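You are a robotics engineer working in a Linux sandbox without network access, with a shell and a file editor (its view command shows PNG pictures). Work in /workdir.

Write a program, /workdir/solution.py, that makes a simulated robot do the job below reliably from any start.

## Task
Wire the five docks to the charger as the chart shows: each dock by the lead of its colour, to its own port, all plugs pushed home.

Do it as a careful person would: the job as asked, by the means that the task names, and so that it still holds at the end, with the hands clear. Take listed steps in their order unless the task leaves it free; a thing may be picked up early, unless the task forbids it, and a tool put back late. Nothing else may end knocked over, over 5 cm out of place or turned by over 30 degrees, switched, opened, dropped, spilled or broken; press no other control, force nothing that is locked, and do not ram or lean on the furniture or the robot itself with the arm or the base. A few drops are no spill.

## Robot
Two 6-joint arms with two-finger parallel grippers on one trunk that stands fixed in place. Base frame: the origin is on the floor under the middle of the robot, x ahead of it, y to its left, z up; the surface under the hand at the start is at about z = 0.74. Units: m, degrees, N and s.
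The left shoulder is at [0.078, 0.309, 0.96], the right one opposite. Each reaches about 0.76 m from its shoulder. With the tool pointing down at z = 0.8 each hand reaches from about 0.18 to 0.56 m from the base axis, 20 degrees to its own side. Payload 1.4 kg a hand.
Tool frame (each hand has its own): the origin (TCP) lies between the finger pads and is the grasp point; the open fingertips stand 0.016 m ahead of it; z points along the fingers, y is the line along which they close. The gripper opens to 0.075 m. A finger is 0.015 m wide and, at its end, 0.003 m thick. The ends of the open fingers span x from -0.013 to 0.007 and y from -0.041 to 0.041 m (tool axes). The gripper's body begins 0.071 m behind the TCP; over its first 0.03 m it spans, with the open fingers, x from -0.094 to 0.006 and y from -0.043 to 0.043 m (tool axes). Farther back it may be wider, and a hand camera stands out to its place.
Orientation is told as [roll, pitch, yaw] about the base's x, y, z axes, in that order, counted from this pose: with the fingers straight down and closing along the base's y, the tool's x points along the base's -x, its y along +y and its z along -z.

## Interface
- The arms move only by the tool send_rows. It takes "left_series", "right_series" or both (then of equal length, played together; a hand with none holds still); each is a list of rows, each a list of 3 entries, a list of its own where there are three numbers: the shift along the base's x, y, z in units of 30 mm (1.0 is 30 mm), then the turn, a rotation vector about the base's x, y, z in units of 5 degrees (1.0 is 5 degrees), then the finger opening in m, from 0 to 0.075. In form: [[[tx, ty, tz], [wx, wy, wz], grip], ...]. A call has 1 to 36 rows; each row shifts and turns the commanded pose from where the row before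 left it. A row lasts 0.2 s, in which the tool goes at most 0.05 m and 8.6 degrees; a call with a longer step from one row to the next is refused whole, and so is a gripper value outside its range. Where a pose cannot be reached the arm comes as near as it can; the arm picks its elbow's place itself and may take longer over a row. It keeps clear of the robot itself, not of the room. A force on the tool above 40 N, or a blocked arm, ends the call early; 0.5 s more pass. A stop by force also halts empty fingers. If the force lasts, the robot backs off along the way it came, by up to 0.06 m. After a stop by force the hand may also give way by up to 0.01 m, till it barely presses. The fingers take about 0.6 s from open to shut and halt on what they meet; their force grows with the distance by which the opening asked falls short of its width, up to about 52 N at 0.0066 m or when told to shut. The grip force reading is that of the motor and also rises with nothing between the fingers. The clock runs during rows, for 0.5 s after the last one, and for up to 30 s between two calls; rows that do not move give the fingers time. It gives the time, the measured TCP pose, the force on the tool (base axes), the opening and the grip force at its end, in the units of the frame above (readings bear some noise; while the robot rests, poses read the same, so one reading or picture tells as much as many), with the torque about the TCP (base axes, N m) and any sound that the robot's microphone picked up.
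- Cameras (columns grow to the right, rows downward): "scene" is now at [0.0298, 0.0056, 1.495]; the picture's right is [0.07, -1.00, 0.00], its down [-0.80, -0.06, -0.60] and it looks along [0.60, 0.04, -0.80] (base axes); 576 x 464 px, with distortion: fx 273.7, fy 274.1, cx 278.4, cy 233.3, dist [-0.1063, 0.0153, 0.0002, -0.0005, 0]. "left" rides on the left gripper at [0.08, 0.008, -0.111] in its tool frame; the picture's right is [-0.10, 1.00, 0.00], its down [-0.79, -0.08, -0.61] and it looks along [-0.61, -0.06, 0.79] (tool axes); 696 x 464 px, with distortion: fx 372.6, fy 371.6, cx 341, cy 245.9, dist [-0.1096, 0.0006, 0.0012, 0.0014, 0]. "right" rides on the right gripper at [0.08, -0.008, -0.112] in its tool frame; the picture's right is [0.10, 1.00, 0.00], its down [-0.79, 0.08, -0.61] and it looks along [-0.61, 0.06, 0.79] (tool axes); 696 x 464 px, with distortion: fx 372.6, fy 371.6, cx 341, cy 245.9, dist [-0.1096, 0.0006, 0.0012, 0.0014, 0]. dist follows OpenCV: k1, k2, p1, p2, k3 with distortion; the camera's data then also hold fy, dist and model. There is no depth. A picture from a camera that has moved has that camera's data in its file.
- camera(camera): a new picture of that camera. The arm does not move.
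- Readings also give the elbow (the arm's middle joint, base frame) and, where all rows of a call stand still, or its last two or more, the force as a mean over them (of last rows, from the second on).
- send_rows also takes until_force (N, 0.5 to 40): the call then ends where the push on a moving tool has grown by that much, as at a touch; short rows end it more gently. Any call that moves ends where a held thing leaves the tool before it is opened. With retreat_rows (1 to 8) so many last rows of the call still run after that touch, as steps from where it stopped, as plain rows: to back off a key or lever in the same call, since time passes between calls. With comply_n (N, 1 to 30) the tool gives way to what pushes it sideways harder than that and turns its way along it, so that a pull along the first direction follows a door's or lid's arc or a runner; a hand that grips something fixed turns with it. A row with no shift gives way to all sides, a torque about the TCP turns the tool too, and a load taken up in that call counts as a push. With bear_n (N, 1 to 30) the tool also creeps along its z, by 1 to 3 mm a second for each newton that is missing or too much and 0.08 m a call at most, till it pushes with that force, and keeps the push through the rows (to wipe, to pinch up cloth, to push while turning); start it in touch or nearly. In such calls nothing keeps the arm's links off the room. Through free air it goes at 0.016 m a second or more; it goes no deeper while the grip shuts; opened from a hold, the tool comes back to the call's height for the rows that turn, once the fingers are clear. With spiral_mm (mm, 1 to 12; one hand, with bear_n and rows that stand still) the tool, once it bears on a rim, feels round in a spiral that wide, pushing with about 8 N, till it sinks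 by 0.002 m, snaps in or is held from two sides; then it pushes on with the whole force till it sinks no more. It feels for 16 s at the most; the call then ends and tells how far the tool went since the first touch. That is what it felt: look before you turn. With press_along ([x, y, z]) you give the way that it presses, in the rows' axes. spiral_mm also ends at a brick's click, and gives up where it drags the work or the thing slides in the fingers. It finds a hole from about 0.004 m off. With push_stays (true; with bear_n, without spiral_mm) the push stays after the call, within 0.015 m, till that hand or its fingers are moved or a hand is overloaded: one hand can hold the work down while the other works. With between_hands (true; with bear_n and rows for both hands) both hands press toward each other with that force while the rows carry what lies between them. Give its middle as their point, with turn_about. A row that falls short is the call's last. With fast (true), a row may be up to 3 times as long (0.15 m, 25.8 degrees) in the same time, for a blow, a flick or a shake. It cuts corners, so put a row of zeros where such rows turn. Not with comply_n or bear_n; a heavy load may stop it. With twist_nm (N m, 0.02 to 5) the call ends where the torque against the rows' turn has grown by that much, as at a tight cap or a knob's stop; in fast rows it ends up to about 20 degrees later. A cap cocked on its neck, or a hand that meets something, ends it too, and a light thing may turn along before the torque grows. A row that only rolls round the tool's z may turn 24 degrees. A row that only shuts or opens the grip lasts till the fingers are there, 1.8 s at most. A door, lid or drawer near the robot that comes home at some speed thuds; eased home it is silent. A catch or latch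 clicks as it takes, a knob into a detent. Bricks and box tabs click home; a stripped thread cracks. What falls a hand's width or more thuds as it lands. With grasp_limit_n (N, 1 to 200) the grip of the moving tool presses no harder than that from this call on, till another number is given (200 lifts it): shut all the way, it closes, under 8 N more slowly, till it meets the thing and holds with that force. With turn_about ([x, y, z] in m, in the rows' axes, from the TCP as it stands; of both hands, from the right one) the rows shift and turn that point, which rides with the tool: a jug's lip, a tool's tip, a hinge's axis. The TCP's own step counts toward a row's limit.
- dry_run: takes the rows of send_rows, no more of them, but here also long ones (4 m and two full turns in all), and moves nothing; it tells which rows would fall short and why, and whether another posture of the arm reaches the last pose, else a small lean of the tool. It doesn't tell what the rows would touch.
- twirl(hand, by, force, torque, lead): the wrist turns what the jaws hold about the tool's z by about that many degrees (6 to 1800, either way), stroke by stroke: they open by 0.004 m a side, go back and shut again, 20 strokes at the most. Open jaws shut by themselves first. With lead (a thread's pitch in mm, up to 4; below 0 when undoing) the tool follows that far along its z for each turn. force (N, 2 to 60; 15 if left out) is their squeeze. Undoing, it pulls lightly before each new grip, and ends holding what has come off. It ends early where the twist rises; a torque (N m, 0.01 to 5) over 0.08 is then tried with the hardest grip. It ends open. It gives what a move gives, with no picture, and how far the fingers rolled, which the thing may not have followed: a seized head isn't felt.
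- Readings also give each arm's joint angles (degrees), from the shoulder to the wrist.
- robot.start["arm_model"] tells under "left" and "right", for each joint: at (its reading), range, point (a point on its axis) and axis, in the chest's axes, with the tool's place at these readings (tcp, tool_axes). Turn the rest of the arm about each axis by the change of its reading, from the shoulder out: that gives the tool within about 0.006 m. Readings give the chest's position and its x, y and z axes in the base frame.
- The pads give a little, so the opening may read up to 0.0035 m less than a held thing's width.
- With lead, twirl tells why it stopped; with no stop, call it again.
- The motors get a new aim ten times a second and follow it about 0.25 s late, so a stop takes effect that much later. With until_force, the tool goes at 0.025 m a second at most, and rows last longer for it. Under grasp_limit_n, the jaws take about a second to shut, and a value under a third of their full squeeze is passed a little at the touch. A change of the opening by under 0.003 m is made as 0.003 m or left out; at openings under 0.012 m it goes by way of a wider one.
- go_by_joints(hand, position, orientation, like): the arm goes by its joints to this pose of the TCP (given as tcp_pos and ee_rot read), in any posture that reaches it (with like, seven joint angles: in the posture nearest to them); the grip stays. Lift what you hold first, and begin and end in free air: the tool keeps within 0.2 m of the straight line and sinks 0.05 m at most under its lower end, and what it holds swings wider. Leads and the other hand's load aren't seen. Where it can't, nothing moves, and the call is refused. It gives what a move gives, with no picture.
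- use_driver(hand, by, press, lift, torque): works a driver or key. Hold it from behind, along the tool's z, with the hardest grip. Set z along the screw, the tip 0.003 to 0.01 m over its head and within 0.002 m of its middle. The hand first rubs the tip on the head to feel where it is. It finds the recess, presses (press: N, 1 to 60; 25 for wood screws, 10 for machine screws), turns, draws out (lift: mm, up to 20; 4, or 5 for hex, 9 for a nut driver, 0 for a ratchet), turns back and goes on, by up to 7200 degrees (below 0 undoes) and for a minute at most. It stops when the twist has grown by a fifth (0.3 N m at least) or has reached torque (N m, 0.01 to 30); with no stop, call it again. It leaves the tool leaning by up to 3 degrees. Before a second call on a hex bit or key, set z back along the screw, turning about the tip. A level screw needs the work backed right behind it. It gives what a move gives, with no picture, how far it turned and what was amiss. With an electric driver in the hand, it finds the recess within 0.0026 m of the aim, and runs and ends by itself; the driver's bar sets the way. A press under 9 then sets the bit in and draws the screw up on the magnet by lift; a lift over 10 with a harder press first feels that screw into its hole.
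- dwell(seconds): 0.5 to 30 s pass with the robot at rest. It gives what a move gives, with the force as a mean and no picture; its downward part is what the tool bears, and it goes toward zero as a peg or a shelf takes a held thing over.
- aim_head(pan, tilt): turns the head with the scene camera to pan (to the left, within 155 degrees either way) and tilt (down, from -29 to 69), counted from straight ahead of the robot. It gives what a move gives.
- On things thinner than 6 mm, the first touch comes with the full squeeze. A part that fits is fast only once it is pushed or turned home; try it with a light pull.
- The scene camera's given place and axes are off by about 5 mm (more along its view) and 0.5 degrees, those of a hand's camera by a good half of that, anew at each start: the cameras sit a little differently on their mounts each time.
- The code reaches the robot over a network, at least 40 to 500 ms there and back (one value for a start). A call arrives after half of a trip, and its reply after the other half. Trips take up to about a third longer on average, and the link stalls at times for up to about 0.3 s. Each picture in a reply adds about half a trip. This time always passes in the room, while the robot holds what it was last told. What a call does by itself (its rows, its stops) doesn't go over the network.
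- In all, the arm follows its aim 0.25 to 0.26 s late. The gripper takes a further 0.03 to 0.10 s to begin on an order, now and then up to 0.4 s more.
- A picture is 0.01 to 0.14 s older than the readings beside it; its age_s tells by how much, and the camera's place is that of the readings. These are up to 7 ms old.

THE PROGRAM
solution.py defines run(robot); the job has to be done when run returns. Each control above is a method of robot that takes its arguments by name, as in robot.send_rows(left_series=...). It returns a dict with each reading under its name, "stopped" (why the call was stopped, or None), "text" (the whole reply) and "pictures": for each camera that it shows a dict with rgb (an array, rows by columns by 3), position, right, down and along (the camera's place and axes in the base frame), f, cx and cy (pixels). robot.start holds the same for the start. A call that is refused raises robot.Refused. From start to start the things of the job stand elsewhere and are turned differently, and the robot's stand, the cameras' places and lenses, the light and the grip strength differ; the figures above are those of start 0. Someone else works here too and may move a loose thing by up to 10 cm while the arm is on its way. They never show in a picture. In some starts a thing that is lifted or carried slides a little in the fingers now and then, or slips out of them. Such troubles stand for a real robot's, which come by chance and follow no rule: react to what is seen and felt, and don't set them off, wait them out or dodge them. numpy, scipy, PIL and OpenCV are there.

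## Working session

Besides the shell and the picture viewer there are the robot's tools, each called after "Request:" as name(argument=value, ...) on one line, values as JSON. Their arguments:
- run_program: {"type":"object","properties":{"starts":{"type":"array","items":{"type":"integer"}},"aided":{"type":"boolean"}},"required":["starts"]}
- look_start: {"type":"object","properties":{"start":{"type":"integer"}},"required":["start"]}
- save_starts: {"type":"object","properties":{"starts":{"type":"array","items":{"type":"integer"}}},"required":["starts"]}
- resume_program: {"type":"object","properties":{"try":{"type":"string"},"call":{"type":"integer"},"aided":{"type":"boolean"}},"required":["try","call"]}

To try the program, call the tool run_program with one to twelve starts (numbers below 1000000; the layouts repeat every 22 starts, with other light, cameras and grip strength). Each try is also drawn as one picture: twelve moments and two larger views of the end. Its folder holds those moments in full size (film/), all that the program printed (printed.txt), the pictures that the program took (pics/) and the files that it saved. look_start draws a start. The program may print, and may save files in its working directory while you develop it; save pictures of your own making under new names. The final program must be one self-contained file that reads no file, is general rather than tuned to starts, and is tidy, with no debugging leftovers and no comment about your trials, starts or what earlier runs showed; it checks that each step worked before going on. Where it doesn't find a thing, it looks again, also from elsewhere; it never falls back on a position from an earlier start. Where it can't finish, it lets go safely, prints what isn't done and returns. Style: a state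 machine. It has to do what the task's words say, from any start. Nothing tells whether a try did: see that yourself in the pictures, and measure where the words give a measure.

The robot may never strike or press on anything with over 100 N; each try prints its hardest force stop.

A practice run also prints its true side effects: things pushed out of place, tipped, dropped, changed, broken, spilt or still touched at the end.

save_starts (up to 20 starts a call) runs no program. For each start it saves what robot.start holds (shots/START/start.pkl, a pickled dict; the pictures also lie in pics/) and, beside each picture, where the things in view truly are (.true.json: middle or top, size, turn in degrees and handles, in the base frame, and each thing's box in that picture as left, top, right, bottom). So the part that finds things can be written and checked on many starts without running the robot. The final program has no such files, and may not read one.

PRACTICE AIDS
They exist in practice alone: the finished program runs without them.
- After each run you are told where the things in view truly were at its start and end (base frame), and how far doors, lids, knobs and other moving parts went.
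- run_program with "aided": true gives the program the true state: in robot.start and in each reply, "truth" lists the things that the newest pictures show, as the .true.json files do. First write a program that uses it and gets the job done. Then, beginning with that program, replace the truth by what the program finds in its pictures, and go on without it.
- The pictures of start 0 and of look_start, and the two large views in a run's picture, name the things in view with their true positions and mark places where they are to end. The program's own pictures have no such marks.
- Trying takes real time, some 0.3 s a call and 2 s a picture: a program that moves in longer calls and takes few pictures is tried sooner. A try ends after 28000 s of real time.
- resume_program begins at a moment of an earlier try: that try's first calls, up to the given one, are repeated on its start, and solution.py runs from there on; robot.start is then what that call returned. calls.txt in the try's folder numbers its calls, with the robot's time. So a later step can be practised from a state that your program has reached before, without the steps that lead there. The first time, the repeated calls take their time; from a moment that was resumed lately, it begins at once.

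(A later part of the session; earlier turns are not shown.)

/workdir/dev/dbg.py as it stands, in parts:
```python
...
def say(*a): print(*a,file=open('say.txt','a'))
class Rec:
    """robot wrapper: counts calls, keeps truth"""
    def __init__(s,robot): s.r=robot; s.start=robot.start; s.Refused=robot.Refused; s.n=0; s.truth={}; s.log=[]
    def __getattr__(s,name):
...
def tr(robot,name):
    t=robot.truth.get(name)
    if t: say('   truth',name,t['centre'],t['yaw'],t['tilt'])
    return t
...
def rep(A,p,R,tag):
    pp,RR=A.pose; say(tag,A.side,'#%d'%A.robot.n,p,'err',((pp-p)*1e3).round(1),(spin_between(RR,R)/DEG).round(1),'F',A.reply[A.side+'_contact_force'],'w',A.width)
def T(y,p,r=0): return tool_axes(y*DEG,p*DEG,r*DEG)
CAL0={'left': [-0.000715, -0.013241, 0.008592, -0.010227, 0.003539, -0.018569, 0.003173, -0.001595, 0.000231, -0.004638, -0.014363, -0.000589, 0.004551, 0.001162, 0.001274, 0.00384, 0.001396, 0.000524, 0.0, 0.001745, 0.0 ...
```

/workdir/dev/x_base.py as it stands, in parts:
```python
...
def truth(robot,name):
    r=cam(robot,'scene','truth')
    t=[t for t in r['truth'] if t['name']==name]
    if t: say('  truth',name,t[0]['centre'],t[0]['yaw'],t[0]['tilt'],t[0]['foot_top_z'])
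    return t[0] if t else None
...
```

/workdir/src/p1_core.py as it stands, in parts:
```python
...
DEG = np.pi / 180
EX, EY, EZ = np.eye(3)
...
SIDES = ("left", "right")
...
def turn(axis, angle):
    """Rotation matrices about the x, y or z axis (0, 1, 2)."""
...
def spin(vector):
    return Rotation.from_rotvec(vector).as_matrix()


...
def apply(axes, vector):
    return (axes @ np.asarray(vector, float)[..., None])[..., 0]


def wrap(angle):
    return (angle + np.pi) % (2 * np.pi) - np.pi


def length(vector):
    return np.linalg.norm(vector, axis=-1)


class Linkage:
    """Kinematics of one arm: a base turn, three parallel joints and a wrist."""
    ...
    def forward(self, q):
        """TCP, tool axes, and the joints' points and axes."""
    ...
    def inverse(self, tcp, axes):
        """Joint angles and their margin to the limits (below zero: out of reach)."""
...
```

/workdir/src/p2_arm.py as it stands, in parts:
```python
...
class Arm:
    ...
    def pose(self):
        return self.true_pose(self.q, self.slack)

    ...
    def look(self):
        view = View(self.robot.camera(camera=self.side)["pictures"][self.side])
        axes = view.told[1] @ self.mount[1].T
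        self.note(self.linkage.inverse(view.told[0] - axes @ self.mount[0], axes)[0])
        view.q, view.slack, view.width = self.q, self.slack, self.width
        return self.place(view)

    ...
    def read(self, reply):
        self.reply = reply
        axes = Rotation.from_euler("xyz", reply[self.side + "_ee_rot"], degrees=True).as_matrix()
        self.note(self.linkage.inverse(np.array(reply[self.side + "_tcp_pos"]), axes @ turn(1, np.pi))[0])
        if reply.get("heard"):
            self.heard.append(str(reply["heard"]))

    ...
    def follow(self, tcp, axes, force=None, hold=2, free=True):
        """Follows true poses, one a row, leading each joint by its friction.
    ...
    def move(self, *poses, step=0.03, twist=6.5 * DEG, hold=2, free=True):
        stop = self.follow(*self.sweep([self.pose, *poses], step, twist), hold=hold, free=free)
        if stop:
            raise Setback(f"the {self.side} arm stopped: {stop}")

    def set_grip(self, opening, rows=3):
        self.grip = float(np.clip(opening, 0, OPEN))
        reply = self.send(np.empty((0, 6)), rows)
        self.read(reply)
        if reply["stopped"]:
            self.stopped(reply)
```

View /workdir/tmp/a.png

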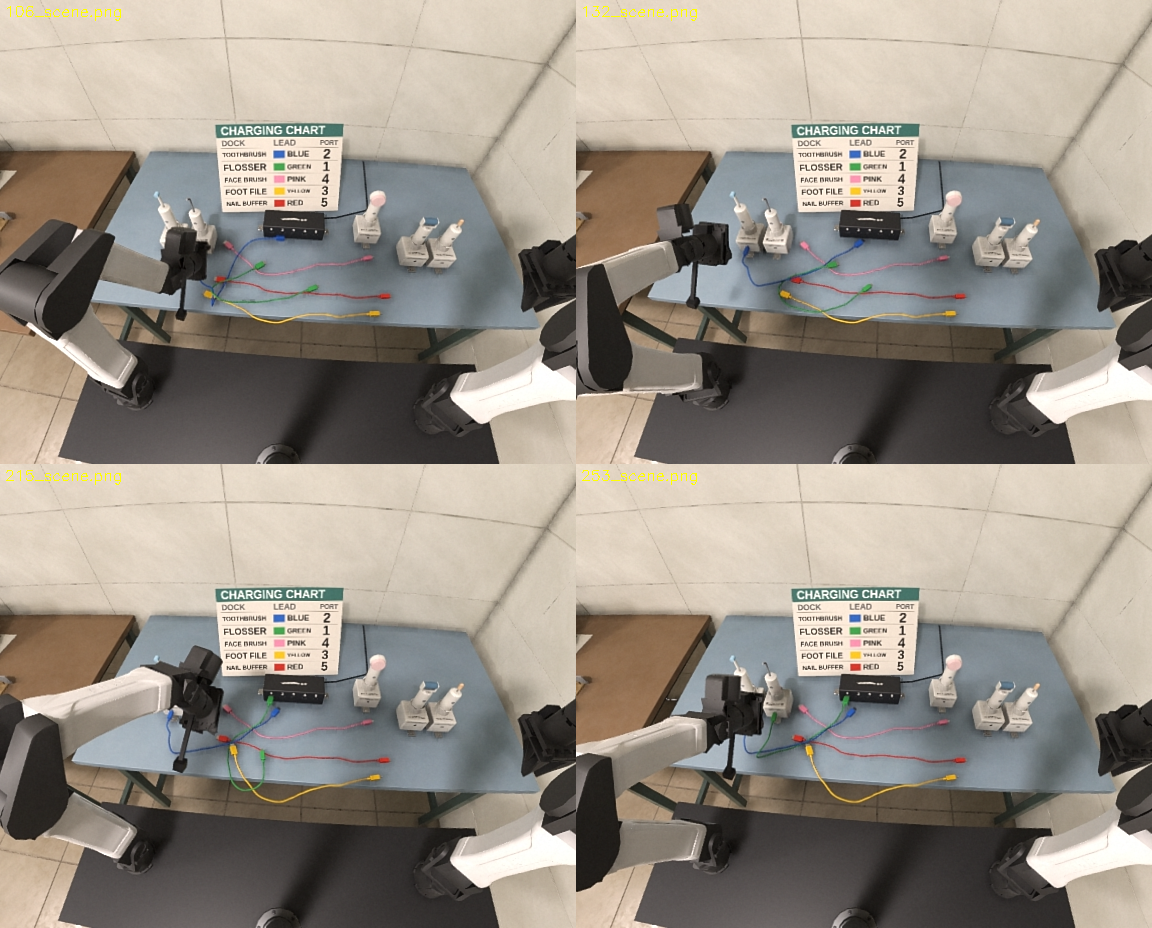

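```bash
cd /workdir && cat > dev/y4.py <<'EOF'
def where(robot,name):
    robot.truth.pop(name,None); robot.camera(camera='scene')
    return tr(robot,name)
def pick(robot,A,name,pitch,width,ahead=0.008,rev=False,z=0.7545):
    t=where(robot,name); yaw=wrap((t['yaw']+90)*DEG)/DEG; c=np.array(t['centre']); c[2]=0.7455; f=turn(2,yaw*DEG)[:,0]
    R=T(yaw,pitch); p=c-f*ahead; p[2]=z; A.grip=width+0.016
    A.move((p+EZ*0.07,R)); A.move((p,R),step=0.012); A.set_grip(0,4); A.move((p+EZ*0.04,R),step=0.015)
def st(robot,A,name,tag):
    A.look(); t=robot.truth[name]; say(tag,'#%d'%robot.n,t['centre'],t['yaw'],t['tilt'],'F',A.reply[A.side+'_contact_force'],'lag',((A.command-A.q)/DEG).round(1),'cmd off',((A.linkage.forward(A.command)[0]-A.linkage.forward(A.q)[0])*1e3).round(0)); return t
def peck(robot,A,name,face,R,tol=0.0011):
    A.move((face+[-0.06,0,0.009],R)); A.look(); t=robot.truth[name]
    tip=lambda t: np.array(t['centre'])+0.023*np.array([1,np.sin((t['yaw']+90)*DEG),np.sin((t['tilt']-90)*DEG)])
    off=tip(t)-A.pose[0]; q=face-EX*0.001-off
    for k in range(5):
        A.move((q-EX*0.022,R),step=0.012)
        n=6; tcp=np.linspace(q-EX*0.018,q+EX*0.003,n); A.follow(tcp,np.array([R]*n),force=(np.array([0,0,0,0,1.5,3])[:,None]*EX,q+off),hold=3); t=st(robot,A,name,'PECK')
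        miss=tip(t)-face; miss[0]=0
        if abs(miss).max()<tol: break
        q=q-miss
    return q,q+off
def ramp(A,q,R,pt,f0,f1,n,hold,ahead=0.004):
    return A.follow(np.array([q+EX*ahead]*n),np.array([R]*n),force=(np.linspace(f0,f1,n+1)[1:,None]*EX,pt),hold=hold)
def relax(A):
    p,R=A.pose; A.follow(p[None],R[None],hold=3)
def run(robot):
    robot=Rec(robot); L,A=Arm(robot,'left'),Arm(robot,'right')
    for a in(L,A): a.model=np.array(CAL0[a.side])
    L.move((np.array([0.25,0.5,1.0]),T(0,0)))
    name='green flat plug'
    A.move((np.array([0.40,-0.1,0.9]),T(45,35)))
    pick(robot,A,name,42,0.017)
    R=T(0,42); A.move((np.array([0.47,-0.02,0.80]),R))
    face=np.array([0.565,-0.023,0.774])
    say('A slow ramp'); q,pt=peck(robot,A,name,face,R,0.004); ramp(A,q,R,pt,3,30,34,2); st(robot,A,name,'end'); relax(A)
    say('B hold 0'); q,pt=peck(robot,A,name,face,R,0.004)
    for f in range(6,34,3):
        s=ramp(A,q,R,pt,f-3,f,1,0); st(robot,A,name,'f%d'%f)
        if s: break
    relax(A)
    say('C 3 rows'); q,pt=peck(robot,A,name,face,R,0.004)
    for f in range(6,34,3):
        s=ramp(A,q,R,pt,f-3,f,3,3); st(robot,A,name,'f%d'%f)
        if s: break
    relax(A)
    say('D quick'); q,pt=peck(robot,A,name,face,R,0.004); ramp(A,q,R,pt,3,30,4,2); st(robot,A,name,'end'); relax(A)
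EOF
cat src/p1_core.py src/p2_arm.py dev/dbg.py dev/y4.py > solution.py
```

```text
(no output)
```

Request:
run_program(starts=[0], aided=true)

```text
start 0: the program ran to its end; ended at 105 s after 67 calls; force stops 3, the hardest at 40 N; side effects: charge green lead a is still touched; picture: runs/021_start0/film.png
truly, at the start (base frame, m): blue lead middle [0.449, -0.026, 0.743]; blue flat plug middle [0.45, 0.218, 0.745], turned -1.0 degrees; blue small plug middle [0.456, -0.27, 0.746], turned -178.0 degrees; green lead middle [0.451, -0.186, 0.744]; green flat plug middle [0.519, 0.048, 0.746], turned -17.0 degrees; green small plug middle [0.393, -0.422, 0.745], turned 166.0 degrees; pink lead middle [0.514, -0.037, 0.742]; pink flat plug middle [0.516, 0.209, 0.745], turned 0.0 degrees; pink small plug middle [0.511, -0.283, 0.745], turned 180.0 degrees; yellow lead middle [0.332, -0.012, 0.742]; yellow flat plug middle [0.344, 0.234, 0.745], turned -3.0 degrees; yellow small plug middle [0.32, -0.258, 0.745], turned 177.0 degrees; red lead middle [0.389, -0.079, 0.742]; red flat plug middle [0.402, 0.167, 0.745], turned -3.0 degrees; red small plug middle [0.377, -0.323, 0.745], turned 177.0 degrees; cordless toothbrush middle [0.533, 0.38, 0.883], turned -90.0 degrees
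truly, at the end (base frame, m): blue lead middle [0.448, -0.027, 0.742]; blue flat plug middle [0.45, 0.218, 0.745], turned -1.0 degrees; green lead middle [0.42, -0.185, 0.749]; green flat plug middle [0.542, -0.023, 0.774], turned -89.0 degrees; pink lead middle [0.515, -0.037, 0.742]; pink flat plug middle [0.516, 0.207, 0.745], turned 5.0 degrees; pink small plug middle [0.511, -0.283, 0.745], turned 180.0 degrees; yellow lead middle [0.332, -0.012, 0.742]; yellow flat plug middle [0.344, 0.234, 0.745], turned -3.0 degrees; yellow small plug middle [0.32, -0.258, 0.745], turned 177.0 degrees; red lead middle [0.382, -0.078, 0.742]; red flat plug middle [0.402, 0.167, 0.745], turned -3.0 degrees; charging chart middle [0.779, 0.055, 0.873], turned -85.0 degrees; cordless face brush middle [0.613, -0.25, 0.865], turned -90.0 degrees; cordless flosser middle [0.533, 0.29, 0.881], turned -90.0 degrees; cordless toothbrush middle [0.533, 0.38, 0.883], turned -90.0 degrees
```

```bash
cd /workdir && cat runs/021_start0/say.txt | sed 's/  */ /g' | cut -c1-190
```

```text
 truth green flat plug [0.519, 0.048, 0.746] -17.0 87
A slow ramp
PECK #13 [0.542, -0.022, 0.777] -89.0 88 F [-11.8, -5.9, 2.6] lag [-1.1 1.2 -1.4 -3.5 0.5 -0.7] cmd off [20. -1. 6.]
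STOP stopped in row 30 (right hand): the force on the tool passed its limit at 40 N (the readings are from after the stop); the commanded pose is now the measured one
end #15 [0.542, -0.023, 0.776] -89.0 88 F [2.7, 3.9, -0.4] lag [-0.1 -0.1 0. -0.3 0.1 0.2] cmd off [ 1. -0. 1.]
B hold 0
PECK #21 [0.542, -0.027, 0.776] -89.0 88 F [-15.3, -6.7, 2.9] lag [-0.7 1.5 -2.1 -3.8 -0.1 0.3] cmd off [20. 8. 7.]
f6 #23 [0.542, -0.027, 0.776] -89.0 88 F [-17.5, -10.5, 4.1] lag [ 0. 1.2 -2.7 -8.5 1. 1.5] cmd off [33. 23. 27.]
f9 #25 [0.542, -0.027, 0.776] -89.0 88 F [-12.1, -2.2, 4.2] lag [ -0.6 0.9 -1.8 -11.7 2.1 1.3] cmd off [42. 17. 33.]
f12 #27 [0.542, -0.027, 0.776] -89.0 88 F [-17.3, -5.8, 4.9] lag [ -1.1 0.6 -2.6 -14.9 3.3 1.1] cmd off [56. 17. 52.]
f15 #29 [0.542, -0.027, 0.775] -90.0 88 F [-27.4, -11.2, 3.9] lag [ -1.7 0.3 -4.6 -18. 4.4 1. ] cmd off [74. 19. 80.]
f18 #31 [0.542, -0.026, 0.775] -89.0 88 F [-31.5, -12.1, 4.5] lag [ -2.2 -0.1 -5.1 -21.5 5.7 1. ] cmd off [ 86. 16. 100.]
f21 #33 [0.542, -0.026, 0.775] -89.0 88 F [-29.0, -8.1, 5.6] lag [ -2.8 -0.5 -4.7 -24.8 6.9 0.8] cmd off [ 94. 9. 113.]
f24 #35 [0.542, -0.026, 0.775] -89.0 88 F [-36.0, -9.1, 4.7] lag [ -3.4 -0.8 -5.5 -27.9 8.1 0.7] cmd off [104. 4. 134.]
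STOP stopped in row 1 (right hand): the force on the tool passed its limit at 40 N (the readings are from after the stop); the commanded pose is now the measured one
f27 #37 [0.542, -0.027, 0.774] -89.0 88 F [2.7, 4.8, -0.5] lag [-0.1 -0.1 0.1 -0.3 0.2 0.3] cmd off [ 1. -0. 1.]
C 3 rows
PECK #43 [0.542, -0.026, 0.777] -89.0 88 F [-14.4, -5.6, 3.4] lag [-0.6 1.5 -2. -3.4 -0.4 0.3] cmd off [18. 8. 5.]
f6 #45 [0.542, -0.026, 0.777] -90.0 88 F [-18.8, -7.4, 3.8] lag [-1.1 1.2 -2.7 -8.2 0.8 1.4] cmd off [38. 13. 26.]
f9 #47 [0.542, -0.026, 0.776] -90.0 88 F [-15.6, -3.3, 4.6] lag [ -1.4 0.9 -3. -11.4 2. 1.3] cmd off [50. 13. 41.]
f12 #49 [0.542, -0.026, 0.776] -90.0 88 F [-20.9, -7.2, 3.1] lag [ -1. 0.6 -3.6 -14.7 3.2 1.1] cmd off [59. 21. 59.]
f15 #51 [0.542, -0.025, 0.776] -90.0 88 F [-24.7, -8.7, 4.5] lag [ -1.6 0.2 -4.4 -17.9 4.4 1. ] cmd off [73. 19. 79.]
f18 #53 [0.542, -0.025, 0.776] -90.0 88 F [-30.0, -11.0, 5.0] lag [ -2.2 -0.2 -5.1 -21.2 5.6 0.9] cmd off [ 86. 15. 100.]
STOP stopped in row 6 (right hand): the arm was blocked; the commanded pose is now the measured one
f21 #55 [0.542, -0.026, 0.774] -90.0 88 F [2.0, 4.5, -0.4] lag [-0. -0.1 0.1 -0.2 -0. -0. ] cmd off [ 0. -0. 0.]
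D quick
PECK #61 [0.542, -0.022, 0.779] -90.0 88 F [-13.4, -5.6, 1.7] lag [-0.7 1.6 -1.9 -3.4 -0.2 -0.1] cmd off [18. 6. 4.]
PECK #64 [0.542, -0.022, 0.775] -89.0 88 F [-14.5, -6.5, 2.9] lag [-0.8 1.6 -2. -3.1 -0.3 0.1] cmd off [18. 5. 4.]
STOP stopped in row 8 (right hand): the force on the tool passed its limit at 40 N (the readings are from after the stop); the commanded pose is now the measured one
end #66 [0.542, -0.023, 0.774] -89.0 88 F [1.5, 3.7, -1.5] lag [-0.1 -0.1 0.1 -0.3 0.1 0.2] cmd off [ 1. -0. 1.]
```

```bash
cd /workdir && python3 - <<'EOF'
s=open('dev/y4.py').read()
s=s[:s.index("def run(")]
s=s.replace("'lag',((A.command-A.q)/DEG).round(1),'cmd off',((A.linkage.forward(A.command)[0]-A.linkage.forward(A.q)[0])*1e3).round(0))","'w',A.width)")
s+='''
def push(robot,A,name,q,R,pt,wig=0):
    A.heard.clear()
    for f in range(7,28,4):
        n=6; ph=np.arange(1,n+1)/n*2*np.pi
        W=spin(wig*DEG*np.stack([0*ph,np.sin(ph),0*ph],1))
        s=A.follow(pt+apply(W,q-pt)+EX*0.004,W@R,force=(np.linspace(f-4,f,n+1)[1:,None]*EX,pt),hold=0); st(robot,A,name,' f%d'%f)
        if s or A.heard: break
    relax(A)
def pull(robot,A,name,pt):
    p,R=A.pose
    for f in range(3,28,3):
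        s=A.follow(np.array([p-EX*0.002]*2),np.array([R]*2),force=(-np.array([f-1.5,f])[:,None]*EX,pt),hold=0); t=st(robot,A,name,' pull%d'%f) if 0 else None
        if s or A.pose[0][0]<p[0]-0.012: break
    say('pulled at',f,A.pose[0]-p); relax(A); st(robot,A,name,'after pull')
def run(robot):
    robot=Rec(robot); L,A=Arm(robot,'left'),Arm(robot,'right')
    for a in(L,A): a.model=np.array(CAL0[a.side])
    L.move((np.array([0.25,0.5,1.0]),T(0,0)))
    name='green flat plug'
    A.move((np.array([0.40,-0.1,0.9]),T(45,35)))
    pick(robot,A,name,42,0.017)
    R=T(0,42); A.move((np.array([0.47,-0.04,0.80]),R))
    face=np.array([0.565,-0.041,0.774])
    for tilt,wig,yaw,roll in ((0,0,0,0),(-3,0,0,0),(3,0,0,0),(-6,0,0,0),(-6,4,0,0),(6,0,0,0),(0,0,3,0),(0,0,0,4)):
        A.look(); now=robot.truth[name]['tilt']-90; pitch=np.arctan2(A.pose[1][0,2],-A.pose[1][2,2])/DEG
        R=T(yaw,pitch+tilt-now,roll); say('TILT',tilt,wig,yaw,roll,'pitch',pitch+tilt-now)
        q,pt=peck(robot,A,name,face,R); push(robot,A,name,q,R,pt,wig); pull(robot,A,name,pt)
        A.move((face+[-0.07,0,0.009],R))
'''
open('dev/y5.py','w').write(s)
EOF
cat src/p1_core.py src/p2_arm.py dev/dbg.py dev/y5.py > solution.py
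```

```text
(no output)
```

Request:
run_program(starts=[0], aided=true)

```text
start 0: the program ran to its end; ended at 288 s after 194 calls; force stops 0; side effects: charge green lead a is still touched; picture: runs/022_start0/film.png
truly, at the start (base frame, m): blue lead middle [0.449, -0.026, 0.743]; blue flat plug middle [0.45, 0.218, 0.745], turned -1.0 degrees; blue small plug middle [0.456, -0.27, 0.746], turned -178.0 degrees; green lead middle [0.451, -0.186, 0.744]; green flat plug middle [0.519, 0.048, 0.746], turned -17.0 degrees; green small plug middle [0.393, -0.422, 0.745], turned 166.0 degrees; pink lead middle [0.514, -0.037, 0.742]; pink flat plug middle [0.516, 0.209, 0.745], turned 0.0 degrees; pink small plug middle [0.511, -0.283, 0.745], turned 180.0 degrees; yellow lead middle [0.332, -0.012, 0.742]; yellow flat plug middle [0.344, 0.234, 0.745], turned -3.0 degrees; yellow small plug middle [0.32, -0.258, 0.745], turned 177.0 degrees; red lead middle [0.389, -0.079, 0.742]; red flat plug middle [0.402, 0.167, 0.745], turned -3.0 degrees; red small plug middle [0.377, -0.323, 0.745], turned 177.0 degrees; cordless toothbrush middle [0.533, 0.38, 0.883], turned -90.0 degrees
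truly, at the end (base frame, m): blue lead middle [0.442, -0.028, 0.742]; blue flat plug middle [0.45, 0.218, 0.745], turned -1.0 degrees; blue small plug middle [0.458, -0.273, 0.745], turned -164.0 degrees; green lead middle [0.388, -0.195, 0.748]; green flat plug middle [0.501, -0.045, 0.772], turned -90.0 degrees; pink lead middle [0.453, -0.083, 0.744]; pink flat plug middle [0.562, 0.107, 0.745], turned -44.0 degrees; pink small plug middle [0.511, -0.29, 0.745], turned -137.0 degrees; yellow lead middle [0.331, -0.012, 0.742]; yellow flat plug middle [0.344, 0.234, 0.745], turned -3.0 degrees; yellow small plug middle [0.32, -0.258, 0.745], turned 177.0 degrees; red lead middle [0.36, -0.08, 0.742]; red flat plug middle [0.401, 0.161, 0.745], turned -10.0 degrees; cordless face brush middle [0.613, -0.25, 0.865], turned -90.0 degrees; charging chart middle [0.779, 0.055, 0.873], turned -85.0 degrees; cordless flosser middle [0.533, 0.29, 0.881], turned -90.0 degrees
```

```bash
cd /workdir && cat runs/022_start0/say.txt | sed 's/  */ /g' | cut -c1-150
```

```text
 truth green flat plug [0.519, 0.048, 0.746] -17.0 87
TILT 0 0 0 0 pitch 42.34381395603103
PECK #14 [0.542, -0.034, 0.777] -89.0 90 F [-12.7, -6.6, 3.2] w 0.016
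PECK #17 [0.544, -0.042, 0.774] -89.0 90 F [-11.1, -3.6, 3.0] w 0.016
 f7 #19 [0.544, -0.042, 0.774] -89.0 90 F [-8.6, -0.5, 4.9] w 0.016
 f11 #21 [0.546, -0.042, 0.774] -89.0 90 F [-11.8, 0.1, 2.1] w 0.016
 f15 #23 [0.547, -0.042, 0.774] -89.0 90 F [-19.3, -3.2, 2.0] w 0.016
HEARD snap
 f19 #25 [0.551, -0.041, 0.774] -89.0 91 F [-22.9, -5.5, 1.6] w 0.016
HEARD pop
pulled at 12 [-0.0547 -0.008 -0.0245]
after pull #32 [0.495, -0.056, 0.748] -86.0 81 F [1.1, 0.5, 1.0] w 0.016
TILT -3 0 0 0 pitch 38.58419863524691
PECK #39 [0.543, -0.041, 0.776] -89.0 85 F [-11.2, -5.2, 1.3] w 0.016
 f7 #41 [0.545, -0.041, 0.776] -89.0 85 F [-17.4, -8.2, 2.8] w 0.016
 f11 #43 [0.545, -0.041, 0.776] -89.0 86 F [-16.0, -6.2, 2.3] w 0.016
 f15 #45 [0.546, -0.041, 0.776] -89.0 86 F [-14.7, -3.1, 1.6] w 0.016
STOP stopped in row 6 (right hand): the arm was blocked; the commanded pose is now the measured one
 f19 #47 [0.546, -0.041, 0.776] -89.0 86 F [2.5, 2.2, 0.2] w 0.016
pulled at 9 [-0.0426 -0.0173 -0.0249]
after pull #53 [0.506, -0.063, 0.75] -88.0 77 F [2.5, 2.7, 0.5] w 0.016
TILT 3 0 0 0 pitch 46.238418799909326
PECK #60 [0.544, -0.041, 0.773] -89.0 92 F [-11.7, -4.8, 2.3] w 0.016
 f7 #62 [0.545, -0.041, 0.773] -90.0 92 F [-13.4, -4.4, 3.6] w 0.016
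 f11 #64 [0.546, -0.041, 0.773] -90.0 93 F [-18.2, -7.9, 3.8] w 0.016
STOP stopped in row 6 (right hand): the arm was blocked; the commanded pose is now the measured one
 f15 #66 [0.546, -0.041, 0.773] -90.0 93 F [0.2, 3.1, 0.4] w 0.016
pulled at 6 [-0.0144 -0.0038 -0.0064]
after pull #71 [0.531, -0.049, 0.766] -89.0 89 F [1.8, 0.0, -0.2] w 0.016
TILT -6 0 0 0 pitch 38.24202311654068
PECK #78 [0.542, -0.039, 0.777] -89.0 84 F [-11.9, -4.7, 3.1] w 0.016
PECK #81 [0.544, -0.041, 0.776] -90.0 84 F [-12.2, -6.0, 2.5] w 0.016
 f7 #83 [0.545, -0.041, 0.776] -89.0 85 F [-8.4, -0.7, 4.0] w 0.016
 f11 #85 [0.545, -0.041, 0.776] -89.0 85 F [-17.3, -4.7, 3.1] w 0.016
 f15 #87 [0.546, -0.041, 0.776] -89.0 85 F [-23.0, -8.1, 3.5] w 0.016
 f19 #89 [0.546, -0.041, 0.776] -89.0 85 F [-22.4, -6.4, 3.7] w 0.016
STOP stopped in row 6 (right hand): the arm was blocked; the commanded pose is now the measured one
HEARD snap
 f23 #91 [0.55, -0.041, 0.775] -90.0 85 F [2.8, 4.4, -0.6] w 0.016
HEARD pop
pulled at 21 [-0.0888 -0.0129 -0.0271]
after pull #101 [0.462, -0.061, 0.748] -85.0 83 F [1.1, 1.2, 0.1] w 0.016
TILT -6 4 0 0 pitch 24.232677520865792
PECK #108 [0.542, -0.041, 0.779] -89.0 84 F [-15.5, -6.6, 0.3] w 0.016
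PECK #111 [0.544, -0.041, 0.777] -89.0 84 F [-14.8, -6.8, 2.0] w 0.016
 f7 #113 [0.545, -0.041, 0.776] -89.0 84 F [-18.9, -6.1, 1.3] w 0.016
 f11 #115 [0.546, -0.041, 0.776] -89.0 84 F [-23.5, -7.0, 2.0] w 0.016
 f15 #117 [0.547, -0.041, 0.776] -89.0 84 F [-28.1, -9.3, 2.1] w 0.016
HEARD snap
 f19 #119 [0.551, -0.041, 0.776] -90.0 85 F [-34.6, -9.5, 0.3] w 0.016
STOP stopped in row 2 (right hand): the arm was blocked; the commanded pose is now the measured one
pulled at 12 [-0.0043 0.006 -0.0018]
after pull #126 [0.55, -0.041, 0.775] -90.0 86 F [0.0, -0.6, -1.8] w 0.016
TILT 6 0 0 0 pitch 35.809684537443694
HEARD pop
PECK #133 [0.543, -0.04, 0.774] -90.0 91 F [-11.2, -5.5, 2.1] w 0.016
 f7 #135 [0.544, -0.041, 0.774] -90.0 91 F [-3.7, 0.8, 0.8] w 0.016
 f11 #137 [0.545, -0.041, 0.773] -90.0 92 F [-8.0, -0.4, 2.7] w 0.016
STOP stopped in row 6 (right hand): the arm was blocked; the commanded pose is now the measured one
 f15 #139 [0.546, -0.041, 0.773] -90.0 92 F [1.9, 2.2, -0.3] w 0.016
pulled at 3 [-0.0175 0.0004 -0.0055]
after pull #143 [0.525, -0.046, 0.765] -90.0 88 F [1.2, -0.3, -2.2] w 0.016
TILT 0 0 3 0 pitch 33.754264544456184
PECK #150 [0.542, -0.042, 0.777] -87.0 90 F [-10.7, -3.8, 2.9] w 0.016
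PECK #153 [0.544, -0.042, 0.774] -87.0 89 F [-13.1, -6.0, 2.7] w 0.016
 f7 #155 [0.545, -0.042, 0.774] -86.0 90 F [-10.0, -1.5, 3.2] w 0.016
 f11 #157 [0.546, -0.042, 0.774] -86.0 90 F [-12.5, -4.5, 4.1] w 0.016
 f15 #159 [0.547, -0.042, 0.774] -87.0 90 F [-18.2, -5.7, 3.0] w 0.016
HEARD snap
 f19 #161 [0.551, -0.042, 0.774] -87.0 91 F [-28.3, -9.3, 0.6] w 0.016
HEARD pop
pulled at 15 [-0.0718 -0.0145 -0.0229]
after pull #169 [0.478, -0.063, 0.749] -84.0 76 F [3.6, 3.0, -0.1] w 0.016
TILT 0 0 0 4 pitch 33.438428998155864
PECK #176 [0.542, -0.04, 0.778] -90.0 89 F [-13.7, -5.0, 2.4] w 0.016
PECK #179 [0.544, -0.042, 0.774] -89.0 90 F [-12.4, -5.8, 1.7] w 0.016
 f7 #181 [0.544, -0.041, 0.774] -89.0 90 F [-8.8, 0.1, 4.3] w 0.016
 f11 #183 [0.544, -0.041, 0.774] -89.0 90 F [-12.3, -2.8, 5.0] w 0.016
 f15 #185 [0.545, -0.041, 0.774] -89.0 90 F [-19.3, -6.0, 5.7] w 0.016
 f19 #187 [0.545, -0.041, 0.774] -89.0 90 F [-24.0, -7.5, 4.8] w 0.016
STOP stopped in row 6 (right hand): the arm was blocked; the commanded pose is now the measured one
 f23 #189 [0.545, -0.041, 0.774] -89.0 90 F [2.5, 3.4, -0.8] w 0.016
pulled at 3 [-0.0165 -0.004 -0.008 ]
after pull #193 [0.528, -0.05, 0.765] -89.0 87 F [4.7, 3.9, -1.3] w 0.016
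```

```bash
cd /workdir && python3 - <<'EOF'
import cv2,pickle,numpy as np
a=cv2.imread('runs/019_start0/pics/090_scene.png')[110:340,60:550]
cv2.imwrite('tmp/a.png',cv2.resize(a,None,fx=3,fy=3,interpolation=cv2.INTER_CUBIC))
exec(open('src/p1_core.py').read())
st=pickle.load(open('shots/0/start.pkl','rb'))
for s in SIDES: print(s,(Linkage(st['arm_model'][s],np.array([0,0,.96])).limits/DEG).round(0).tolist())
import json
for k in range(22):
    T={}
    for c in('scene','left','right'):
        for t in json.load(open(f'shots/{k}/pics/000_{c}.true.json')): T[t['name']]=t
    o=''
    for c in('blue','green','pink','yellow','red'):
        for e in('flat','small'):
            t=T.get(f'{c} {e} plug'); o+=(' %s%s %3.0f %3.0f'%(c[0],e[0],t['centre'][0]*100,t['centre'][1]*100) if t else ' %s%s   ?   ?'%(c[0],e[0]))
    d=[(n,t['centre']) for n,t in T.items() if 'cordless' in n]
    base={'cordless toothbrush':(.533,.38),'cordless flosser':(.533,.29),'cordless face brush':(.613,-.25),'cordless foot file':(.533,-.39),'cordless nail buffer':(.533,-.48)}
    print('%2d'%k,np.round((np.array(d[0][1][:2])-base[d[0][0]])*100) if d else None,o)
EOF
```

```text
left [[-173.0, 148.0], [-88.0, 118.0], [-12.0, 161.0], [-74.0, 102.0], [2.0, 178.0], [-118.0, 118.0]]
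right [[-148.0, 173.0], [-88.0, 118.0], [-12.0, 161.0], [-74.0, 102.0], [2.0, 178.0], [-118.0, 118.0]]Traceback (most recent call last):
  File "<stdin>", line 11, in <module>
TypeError: string indices must be integers, not 'str'
```

View /workdir/tmp/a.png

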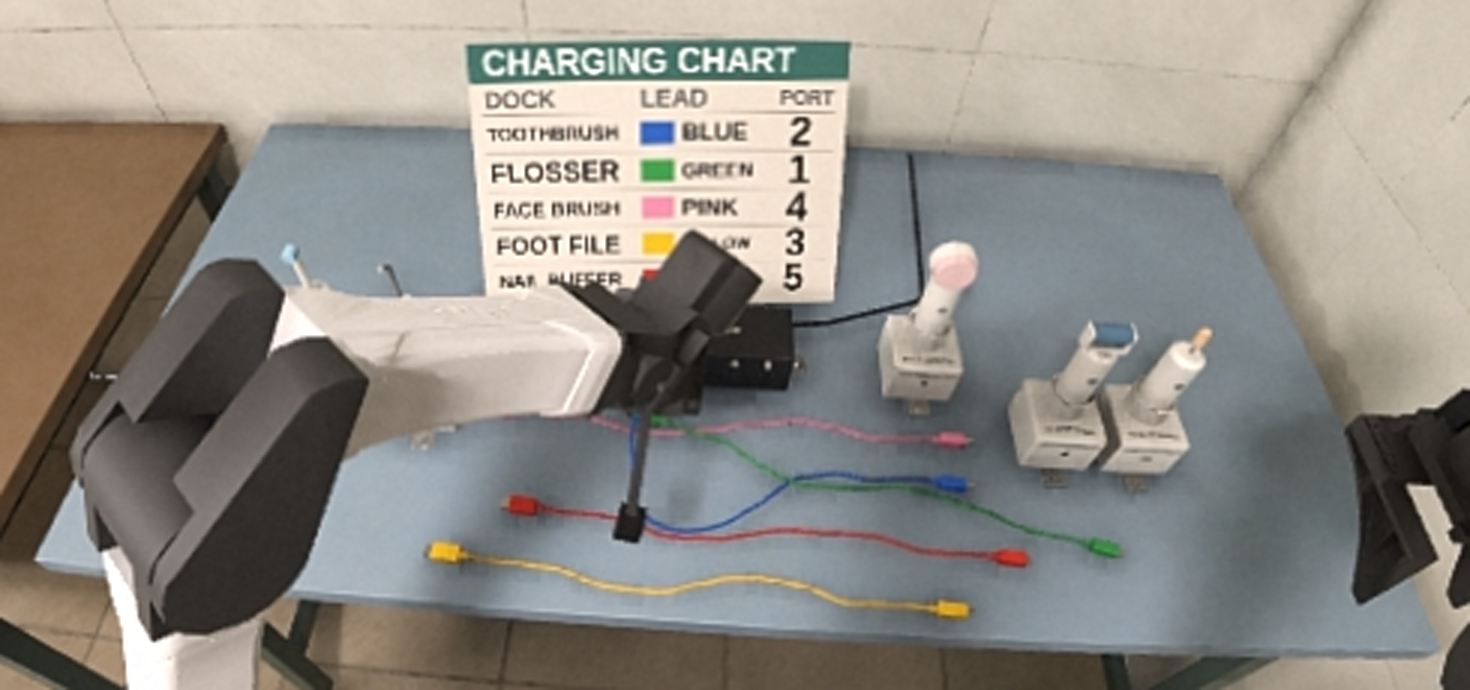

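```bash
cd /workdir && python3 - <<'EOF'
s=open('dev/dbg.py').read()
s=s.replace("s.log=[]","s.log=[]; s.pics=[]")
open('dev/dbg.py','w').write(s)
EOF
cat > dev/z1.py <<'EOF'
def jmove(A,p,R):
    q0=A.linkage.inverse(*A.pose)[0]; q1,m=A.linkage.inverse(np.array(p,float),R)
    if m<3*DEG: say('unreachable',A.side,p); return False
    n=int(max(abs(q1-q0).max()/(7*DEG),length(p-A.pose[0])/0.035))+2
    u=np.r_[np.linspace(0,1,n+1)[1:-1],1-0.3/n,1][:,None]
    tcp,axes,_,_=A.linkage.forward(q0+u*(q1-q0)); A.follow(tcp,axes); return True
def run(robot):
    robot=Rec(robot); arms={s:Arm(robot,s) for s in SIDES}; log=[]
    for s,g in zip(SIDES,(1,-1)): jmove(arms[s],np.array([0.22,g*0.5,1.0]),T(0,0))
    for pan in (0,25,-25):
        robot.aim_head(pan=pan,tilt=54); log.append(('scene',pan,robot.camera(camera='scene')['pictures']['scene']))
    tb=np.array(robot.truth['cordless flosser']['centre']); d=np.r_[tb[:2]-[0.533,0.29],0]
    F={'left':[[.485,.38],[.485,.29],[.565,-.005]],'right':[[.485,-.48],[.485,-.39],[.565,-.25],[.565,-.005]]}
    for s,g in zip(SIDES,(1,-1)):
        A=arms[s]
        def shot(tag,p,R):
            if jmove(A,p,R):
                v=A.look(); pic=dict(rgb=v.rgb,lens=v.lens,dist=v.dist,told=v.told,q=v.q,slack=v.slack,width=v.width); log.append((s,tag,pic))
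        for k,f in enumerate(F[s]):
            f=np.r_[f,0.774]+d; e=(-1)**k*g
            shot(('far',k),f+[-0.15,0,0.10],T(0,25,0))
            shot(('side',k),f+[-0.13,0.06*e,0.07],T(-25*e,35,12*e))
        for k,f in list(enumerate(F[s]))[::-1]:
            f=np.r_[f,0.774]+d
            shot(('near',k),f+[-0.10,0,0.04],T(0,42,0))
        jmove(A,f+[-0.16,0,0.15],T(0,20)); jmove(A,np.array([0.22,g*0.5,1.0]),T(60*g,30))
    robot.aim_head(pan=0,tilt=-20)
    for l in log: l[2]['rgb']=cv2.imencode('.png',np.asarray(l[2]['rgb']))[1]
    st={k:v for k,v in robot.start.items()}
    pickle.dump(dict(log=log,truth=robot.truth,d=d,start=st),open('data.pkl','wb'))
EOF
cat src/p1_core.py src/p2_arm.py dev/dbg.py dev/z1.py > solution.py; df -h /workdir | tail -1; du -sh runs
```

```text
/dev/vda        252G  2.7G   79G   4% /
818M	runs
```

Request:
run_program(starts=[1,3], aided=true)

```text
start 1: the program crashed; ended at 13 s after 8 calls; force stops 0; side effects: none; picture: runs/023_start1/film.png
truly, at the start (base frame, m): blue lead middle [0.378, -0.005, 0.742]; blue flat plug middle [0.368, 0.24, 0.745], turned 2.0 degrees; blue small plug middle [0.388, -0.251, 0.745], turned -178.0 degrees; green lead middle [0.285, -0.116, 0.742]; green flat plug middle [0.306, 0.128, 0.745], turned -3.0 degrees; green small plug middle [0.27, -0.36, 0.745], turned 175.0 degrees; pink lead middle [0.44, -0.035, 0.742]; pink flat plug middle [0.448, 0.211, 0.745], turned -2.0 degrees; pink small plug middle [0.433, -0.281, 0.745], turned 178.0 degrees; yellow lead middle [0.292, -0.004, 0.743]; yellow flat plug middle [0.274, 0.235, 0.745], turned -3.0 degrees; yellow small plug middle [0.313, -0.243, 0.745], turned 180.0 degrees; red lead middle [0.349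, -0.084, 0.742]; red flat plug middle [0.349, 0.162, 0.745], turned 0.0 degrees; red small plug middle [0.349, -0.329, 0.745], turned -180.0 degrees; cordless flosser middle [0.483, 0.29, 0.881], turned -90.0 degrees
truly, at the end (base frame, m): blue lead middle [0.378, -0.005, 0.742]; blue flat plug middle [0.368, 0.24, 0.745], turned 2.0 degrees; blue small plug middle [0.388, -0.251, 0.745], turned -178.0 degrees; green lead middle [0.285, -0.116, 0.742]; green flat plug middle [0.306, 0.128, 0.745], turned -3.0 degrees; green small plug middle [0.27, -0.36, 0.745], turned 175.0 degrees; pink lead middle [0.44, -0.035, 0.742]; pink flat plug middle [0.448, 0.211, 0.745], turned -2.0 degrees; pink small plug middle [0.433, -0.281, 0.745], turned 178.0 degrees; yellow lead middle [0.292, -0.004, 0.743]; yellow flat plug middle [0.274, 0.235, 0.745], turned -3.0 degrees; yellow small plug middle [0.313, -0.243, 0.745], turned 180.0 degrees; red lead middle [0.349, -0.084, 0.742]; red flat plug middle [0.349, 0.162, 0.745], turned 0.0 degrees; red small plug middle [0.349, -0.329, 0.745], turned -180.0 degrees; cordless nail buffer middle [0.483, -0.48, 0.861], turned -90.0 degrees
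Traceback (most recent call last):
  File "solution.py", line 418, in run
    tb=np.array(robot.truth['cordless flosser']['centre']); d=np.r_[tb[:2]-[0.533,0.29],0]
                ~~~~~~~~~~~^^^^^^^^^^^^^^^^^^^^
KeyError: 'cordless flosser'

start 3: the program crashed; ended at 14 s after 8 calls; force stops 0; side effects: none; picture: runs/023_start3/film.png
truly, at the start (base frame, m): blue lead middle [0.387, 0.136, 0.742]; blue flat plug middle [0.378, 0.382, 0.745], turned 2.0 degrees; blue small plug middle [0.394, -0.11, 0.745], turned -178.0 degrees; green lead middle [0.294, -0.012, 0.742]; green flat plug middle [0.288, 0.234, 0.745], turned 2.0 degrees; green small plug middle [0.301, -0.256, 0.745], turned -178.0 degrees; pink lead middle [0.442, 0.018, 0.742]; pink flat plug middle [0.457, 0.264, 0.745], turned -3.0 degrees; pink small plug middle [0.427, -0.227, 0.745], turned 177.0 degrees; yellow lead middle [0.363, 0.132, 0.745]; yellow flat plug middle [0.33, 0.368, 0.745], turned 6.0 degrees; yellow small plug middle [0.336, -0.096, 0.746], turned 162.0 degrees; red lead middle [0.361, -0.041, 0.742]; red flat plug middle [0.361, 0.197, 0.745], turned -3.0 degrees; red small plug middle [0.375, -0.28, 0.745], turned -178.0 degrees; cordless flosser middle [0.483, 0.39, 0.881], turned -90.0 degrees
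truly, at the end (base frame, m): blue lead middle [0.387, 0.136, 0.742]; blue flat plug middle [0.378, 0.382, 0.745], turned 2.0 degrees; blue small plug middle [0.394, -0.11, 0.745], turned -178.0 degrees; green lead middle [0.294, -0.012, 0.742]; green flat plug middle [0.288, 0.234, 0.745], turned 2.0 degrees; green small plug middle [0.301, -0.256, 0.745], turned -178.0 degrees; pink lead middle [0.442, 0.018, 0.742]; pink flat plug middle [0.457, 0.264, 0.745], turned -3.0 degrees; pink small plug middle [0.427, -0.227, 0.745], turned 177.0 degrees; yellow lead middle [0.363, 0.132, 0.745]; yellow flat plug middle [0.33, 0.368, 0.745], turned 6.0 degrees; yellow small plug middle [0.336, -0.096, 0.746], turned 162.0 degrees; red lead middle [0.361, -0.041, 0.742]; red flat plug middle [0.361, 0.197, 0.745], turned -3.0 degrees; red small plug middle [0.375, -0.28, 0.745], turned -178.0 degrees; cordless toothbrush middle [0.483, 0.48, 0.883], turned -90.0 degrees
Traceback (most recent call last):
  File "solution.py", line 418, in run
    tb=np.array(robot.truth['cordless flosser']['centre']); d=np.r_[tb[:2]-[0.533,0.29],0]
                ~~~~~~~~~~~^^^^^^^^^^^^^^^^^^^^
KeyError: 'cordless flosser'
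```

```bash
cd /workdir && python3 - <<'EOF'
import json,numpy as np,pickle
base={'cordless toothbrush':(.533,.38),'cordless flosser':(.533,.29),'cordless face brush':(.613,-.25),'cordless foot file':(.533,-.39),'cordless nail buffer':(.533,-.48)}
LAY={}
for k in range(22):
    T={}
    for c in('scene','left','right'):
        j=json.load(open(f'shots/{k}/pics/000_{c}.true.json'))
        for t in j['things']: T[t['name']]=t
    o=''
    for c in('blue','green','pink','yellow','red'):
        o+=' |'
        for e in('flat','small'):
            t=T.get(f'{c} {e} plug'); o+=(' %2.0f %3.0f'%(t['centre'][0]*100,t['centre'][1]*100) if t else '  ?   ?')
    d=[(n,t['centre']) for n,t in T.items() if 'cordless' in n]
    dd=np.round(np.array(d[0][1][:2])-base[d[0][0]],2); LAY[k]=dict(d=dd,T=T)
    print('%2d'%k,'%3.0f %3.0f'%tuple(dd*100),o)
pickle.dump(LAY,open('tmp/lay.pkl','wb'))
s=open('dev/z1.py').read()
s=s.replace("tb=np.array(robot.truth['cordless flosser']['centre']); d=np.r_[tb[:2]-[0.533,0.29],0]","base=%r; t=[t for t in robot.start['truth']+list(robot.truth.values()) if t['name'] in base][0]; d=np.r_[np.array(t['centre'][:2])-base[t['name']],0]"%base)
open('dev/z1.py','w').write(s)
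EOF
cat src/p1_core.py src/p2_arm.py dev/dbg.py dev/z1.py > solution.py
```

```text
 0   0   0  | 45  22 46 -27 | 52   5 39 -42 | 52  21 51 -28 | 34  23 32 -26 | 40  17 38 -32
 1  -5   0  | 37  24 39 -25 | 31  13 27 -36 | 45  21 43 -28 | 27  24 31 -24 | 35  16 35 -33
 2   0  15  | 54  30 45 -18 | 32  39 33 -10 | 47  34 52 -14 | 36  43 37  -7 | 41  36 41 -14
 3  -5  10  | 38  38 39 -11 | 29  23 30 -26 | 46  26 43 -23 | 33  37 34 -10 | 36  20 38 -28
 4 -10   0  | 35  21 36 -28 | 24   6 29 -43 | 46  19 40 -30 | 29  13 27 -36 | 24  23 33 -25
 5   0   0  | 56  18 45 -30 | 36  13 34 -36 | 52  20 49 -28 | 43  32 39 -16 | 43  18 40 -30
 6  -5   5  | 48  14 38 -33 | 28  27 27 -22 | 56  30 47 -19 | 30  33 34 -16 | 47  23 42 -24
 7  -5  10  | 40  32 40 -18 | 31  21 32 -28 | 45  28 49 -21 | 38  42 33  -6 | 36  30 35 -19
 8  -5  15  | 40  36 41 -14 | 26  24 35 -24 | 46  35 46 -14 | 30  37 32 -12 | 36  35 36 -14
 9 -10   5  | 29  36 37 -12 | 25  31 22 -17 | 38  22 39 -27 | 22  22 26 -27 | 33  22 32 -27
10   0  -5  | 42  26 45 -23 | 32   8 34 -41 | 57  13 48 -35 | 39  20 38 -29 | 41   2 43 -46
11   0   0  | 42  32 44 -17 | 35  14 34 -34 | 50  20 47 -28 | 36  25 38 -24 | 52   6 41 -41
12  -5  15  | 38  42 40  -7 | 28  39 30 -10 | 44  35 45 -14 | 33  43 34  -7 | 36  26 38 -23
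13  -5   0  | 38  28 35 -21 | 28  19 30 -30 | 48  19 49 -30 | 33  17 34 -32 | 37  12 31 -36
14   0  -5  | 44  20 37 -25 | 34   7 33 -42 | 49  14 51 -36 | 37  20 36 -30 | 40   8 44 -40
15  -5  10  | 40  30 40 -19 | 28  34 27 -15 | 48  30 45 -19 | 31  34 32 -15 | 38  24 39 -26
16   0  15  | 43  40 44  -8 | 34  26 40 -23 | 50  33 51 -16 | 37  33 47 -15 | 44  32 42 -16
17  -5  10  | 50  16 40 -27 | 29  24 30 -25 | 42  30 44 -19 | 33  36 33 -13 | 36  34 37 -16
18   0  10  | 43  35 43 -14 | 33  16 43 -31 | 51  28 54 -21 | 37  37 38 -12 | 41  26 36 -22
19   0   0  | 44  24 44 -24 | 34  16 34 -33 | 54  20 52 -29 | 42  33 39 -16 | 42  17 47 -31
20   0  10  | 43  38 44 -12 | 33  30 34 -19 |  ?   ? 46 -22 | 38  29 37 -20 | 33  38 40 -10
21 -10   0  | 29  30 35 -19 | 22  14 23 -35 | 38  18 36 -31 | 33  26 28 -23 | 30  15 29 -33
```

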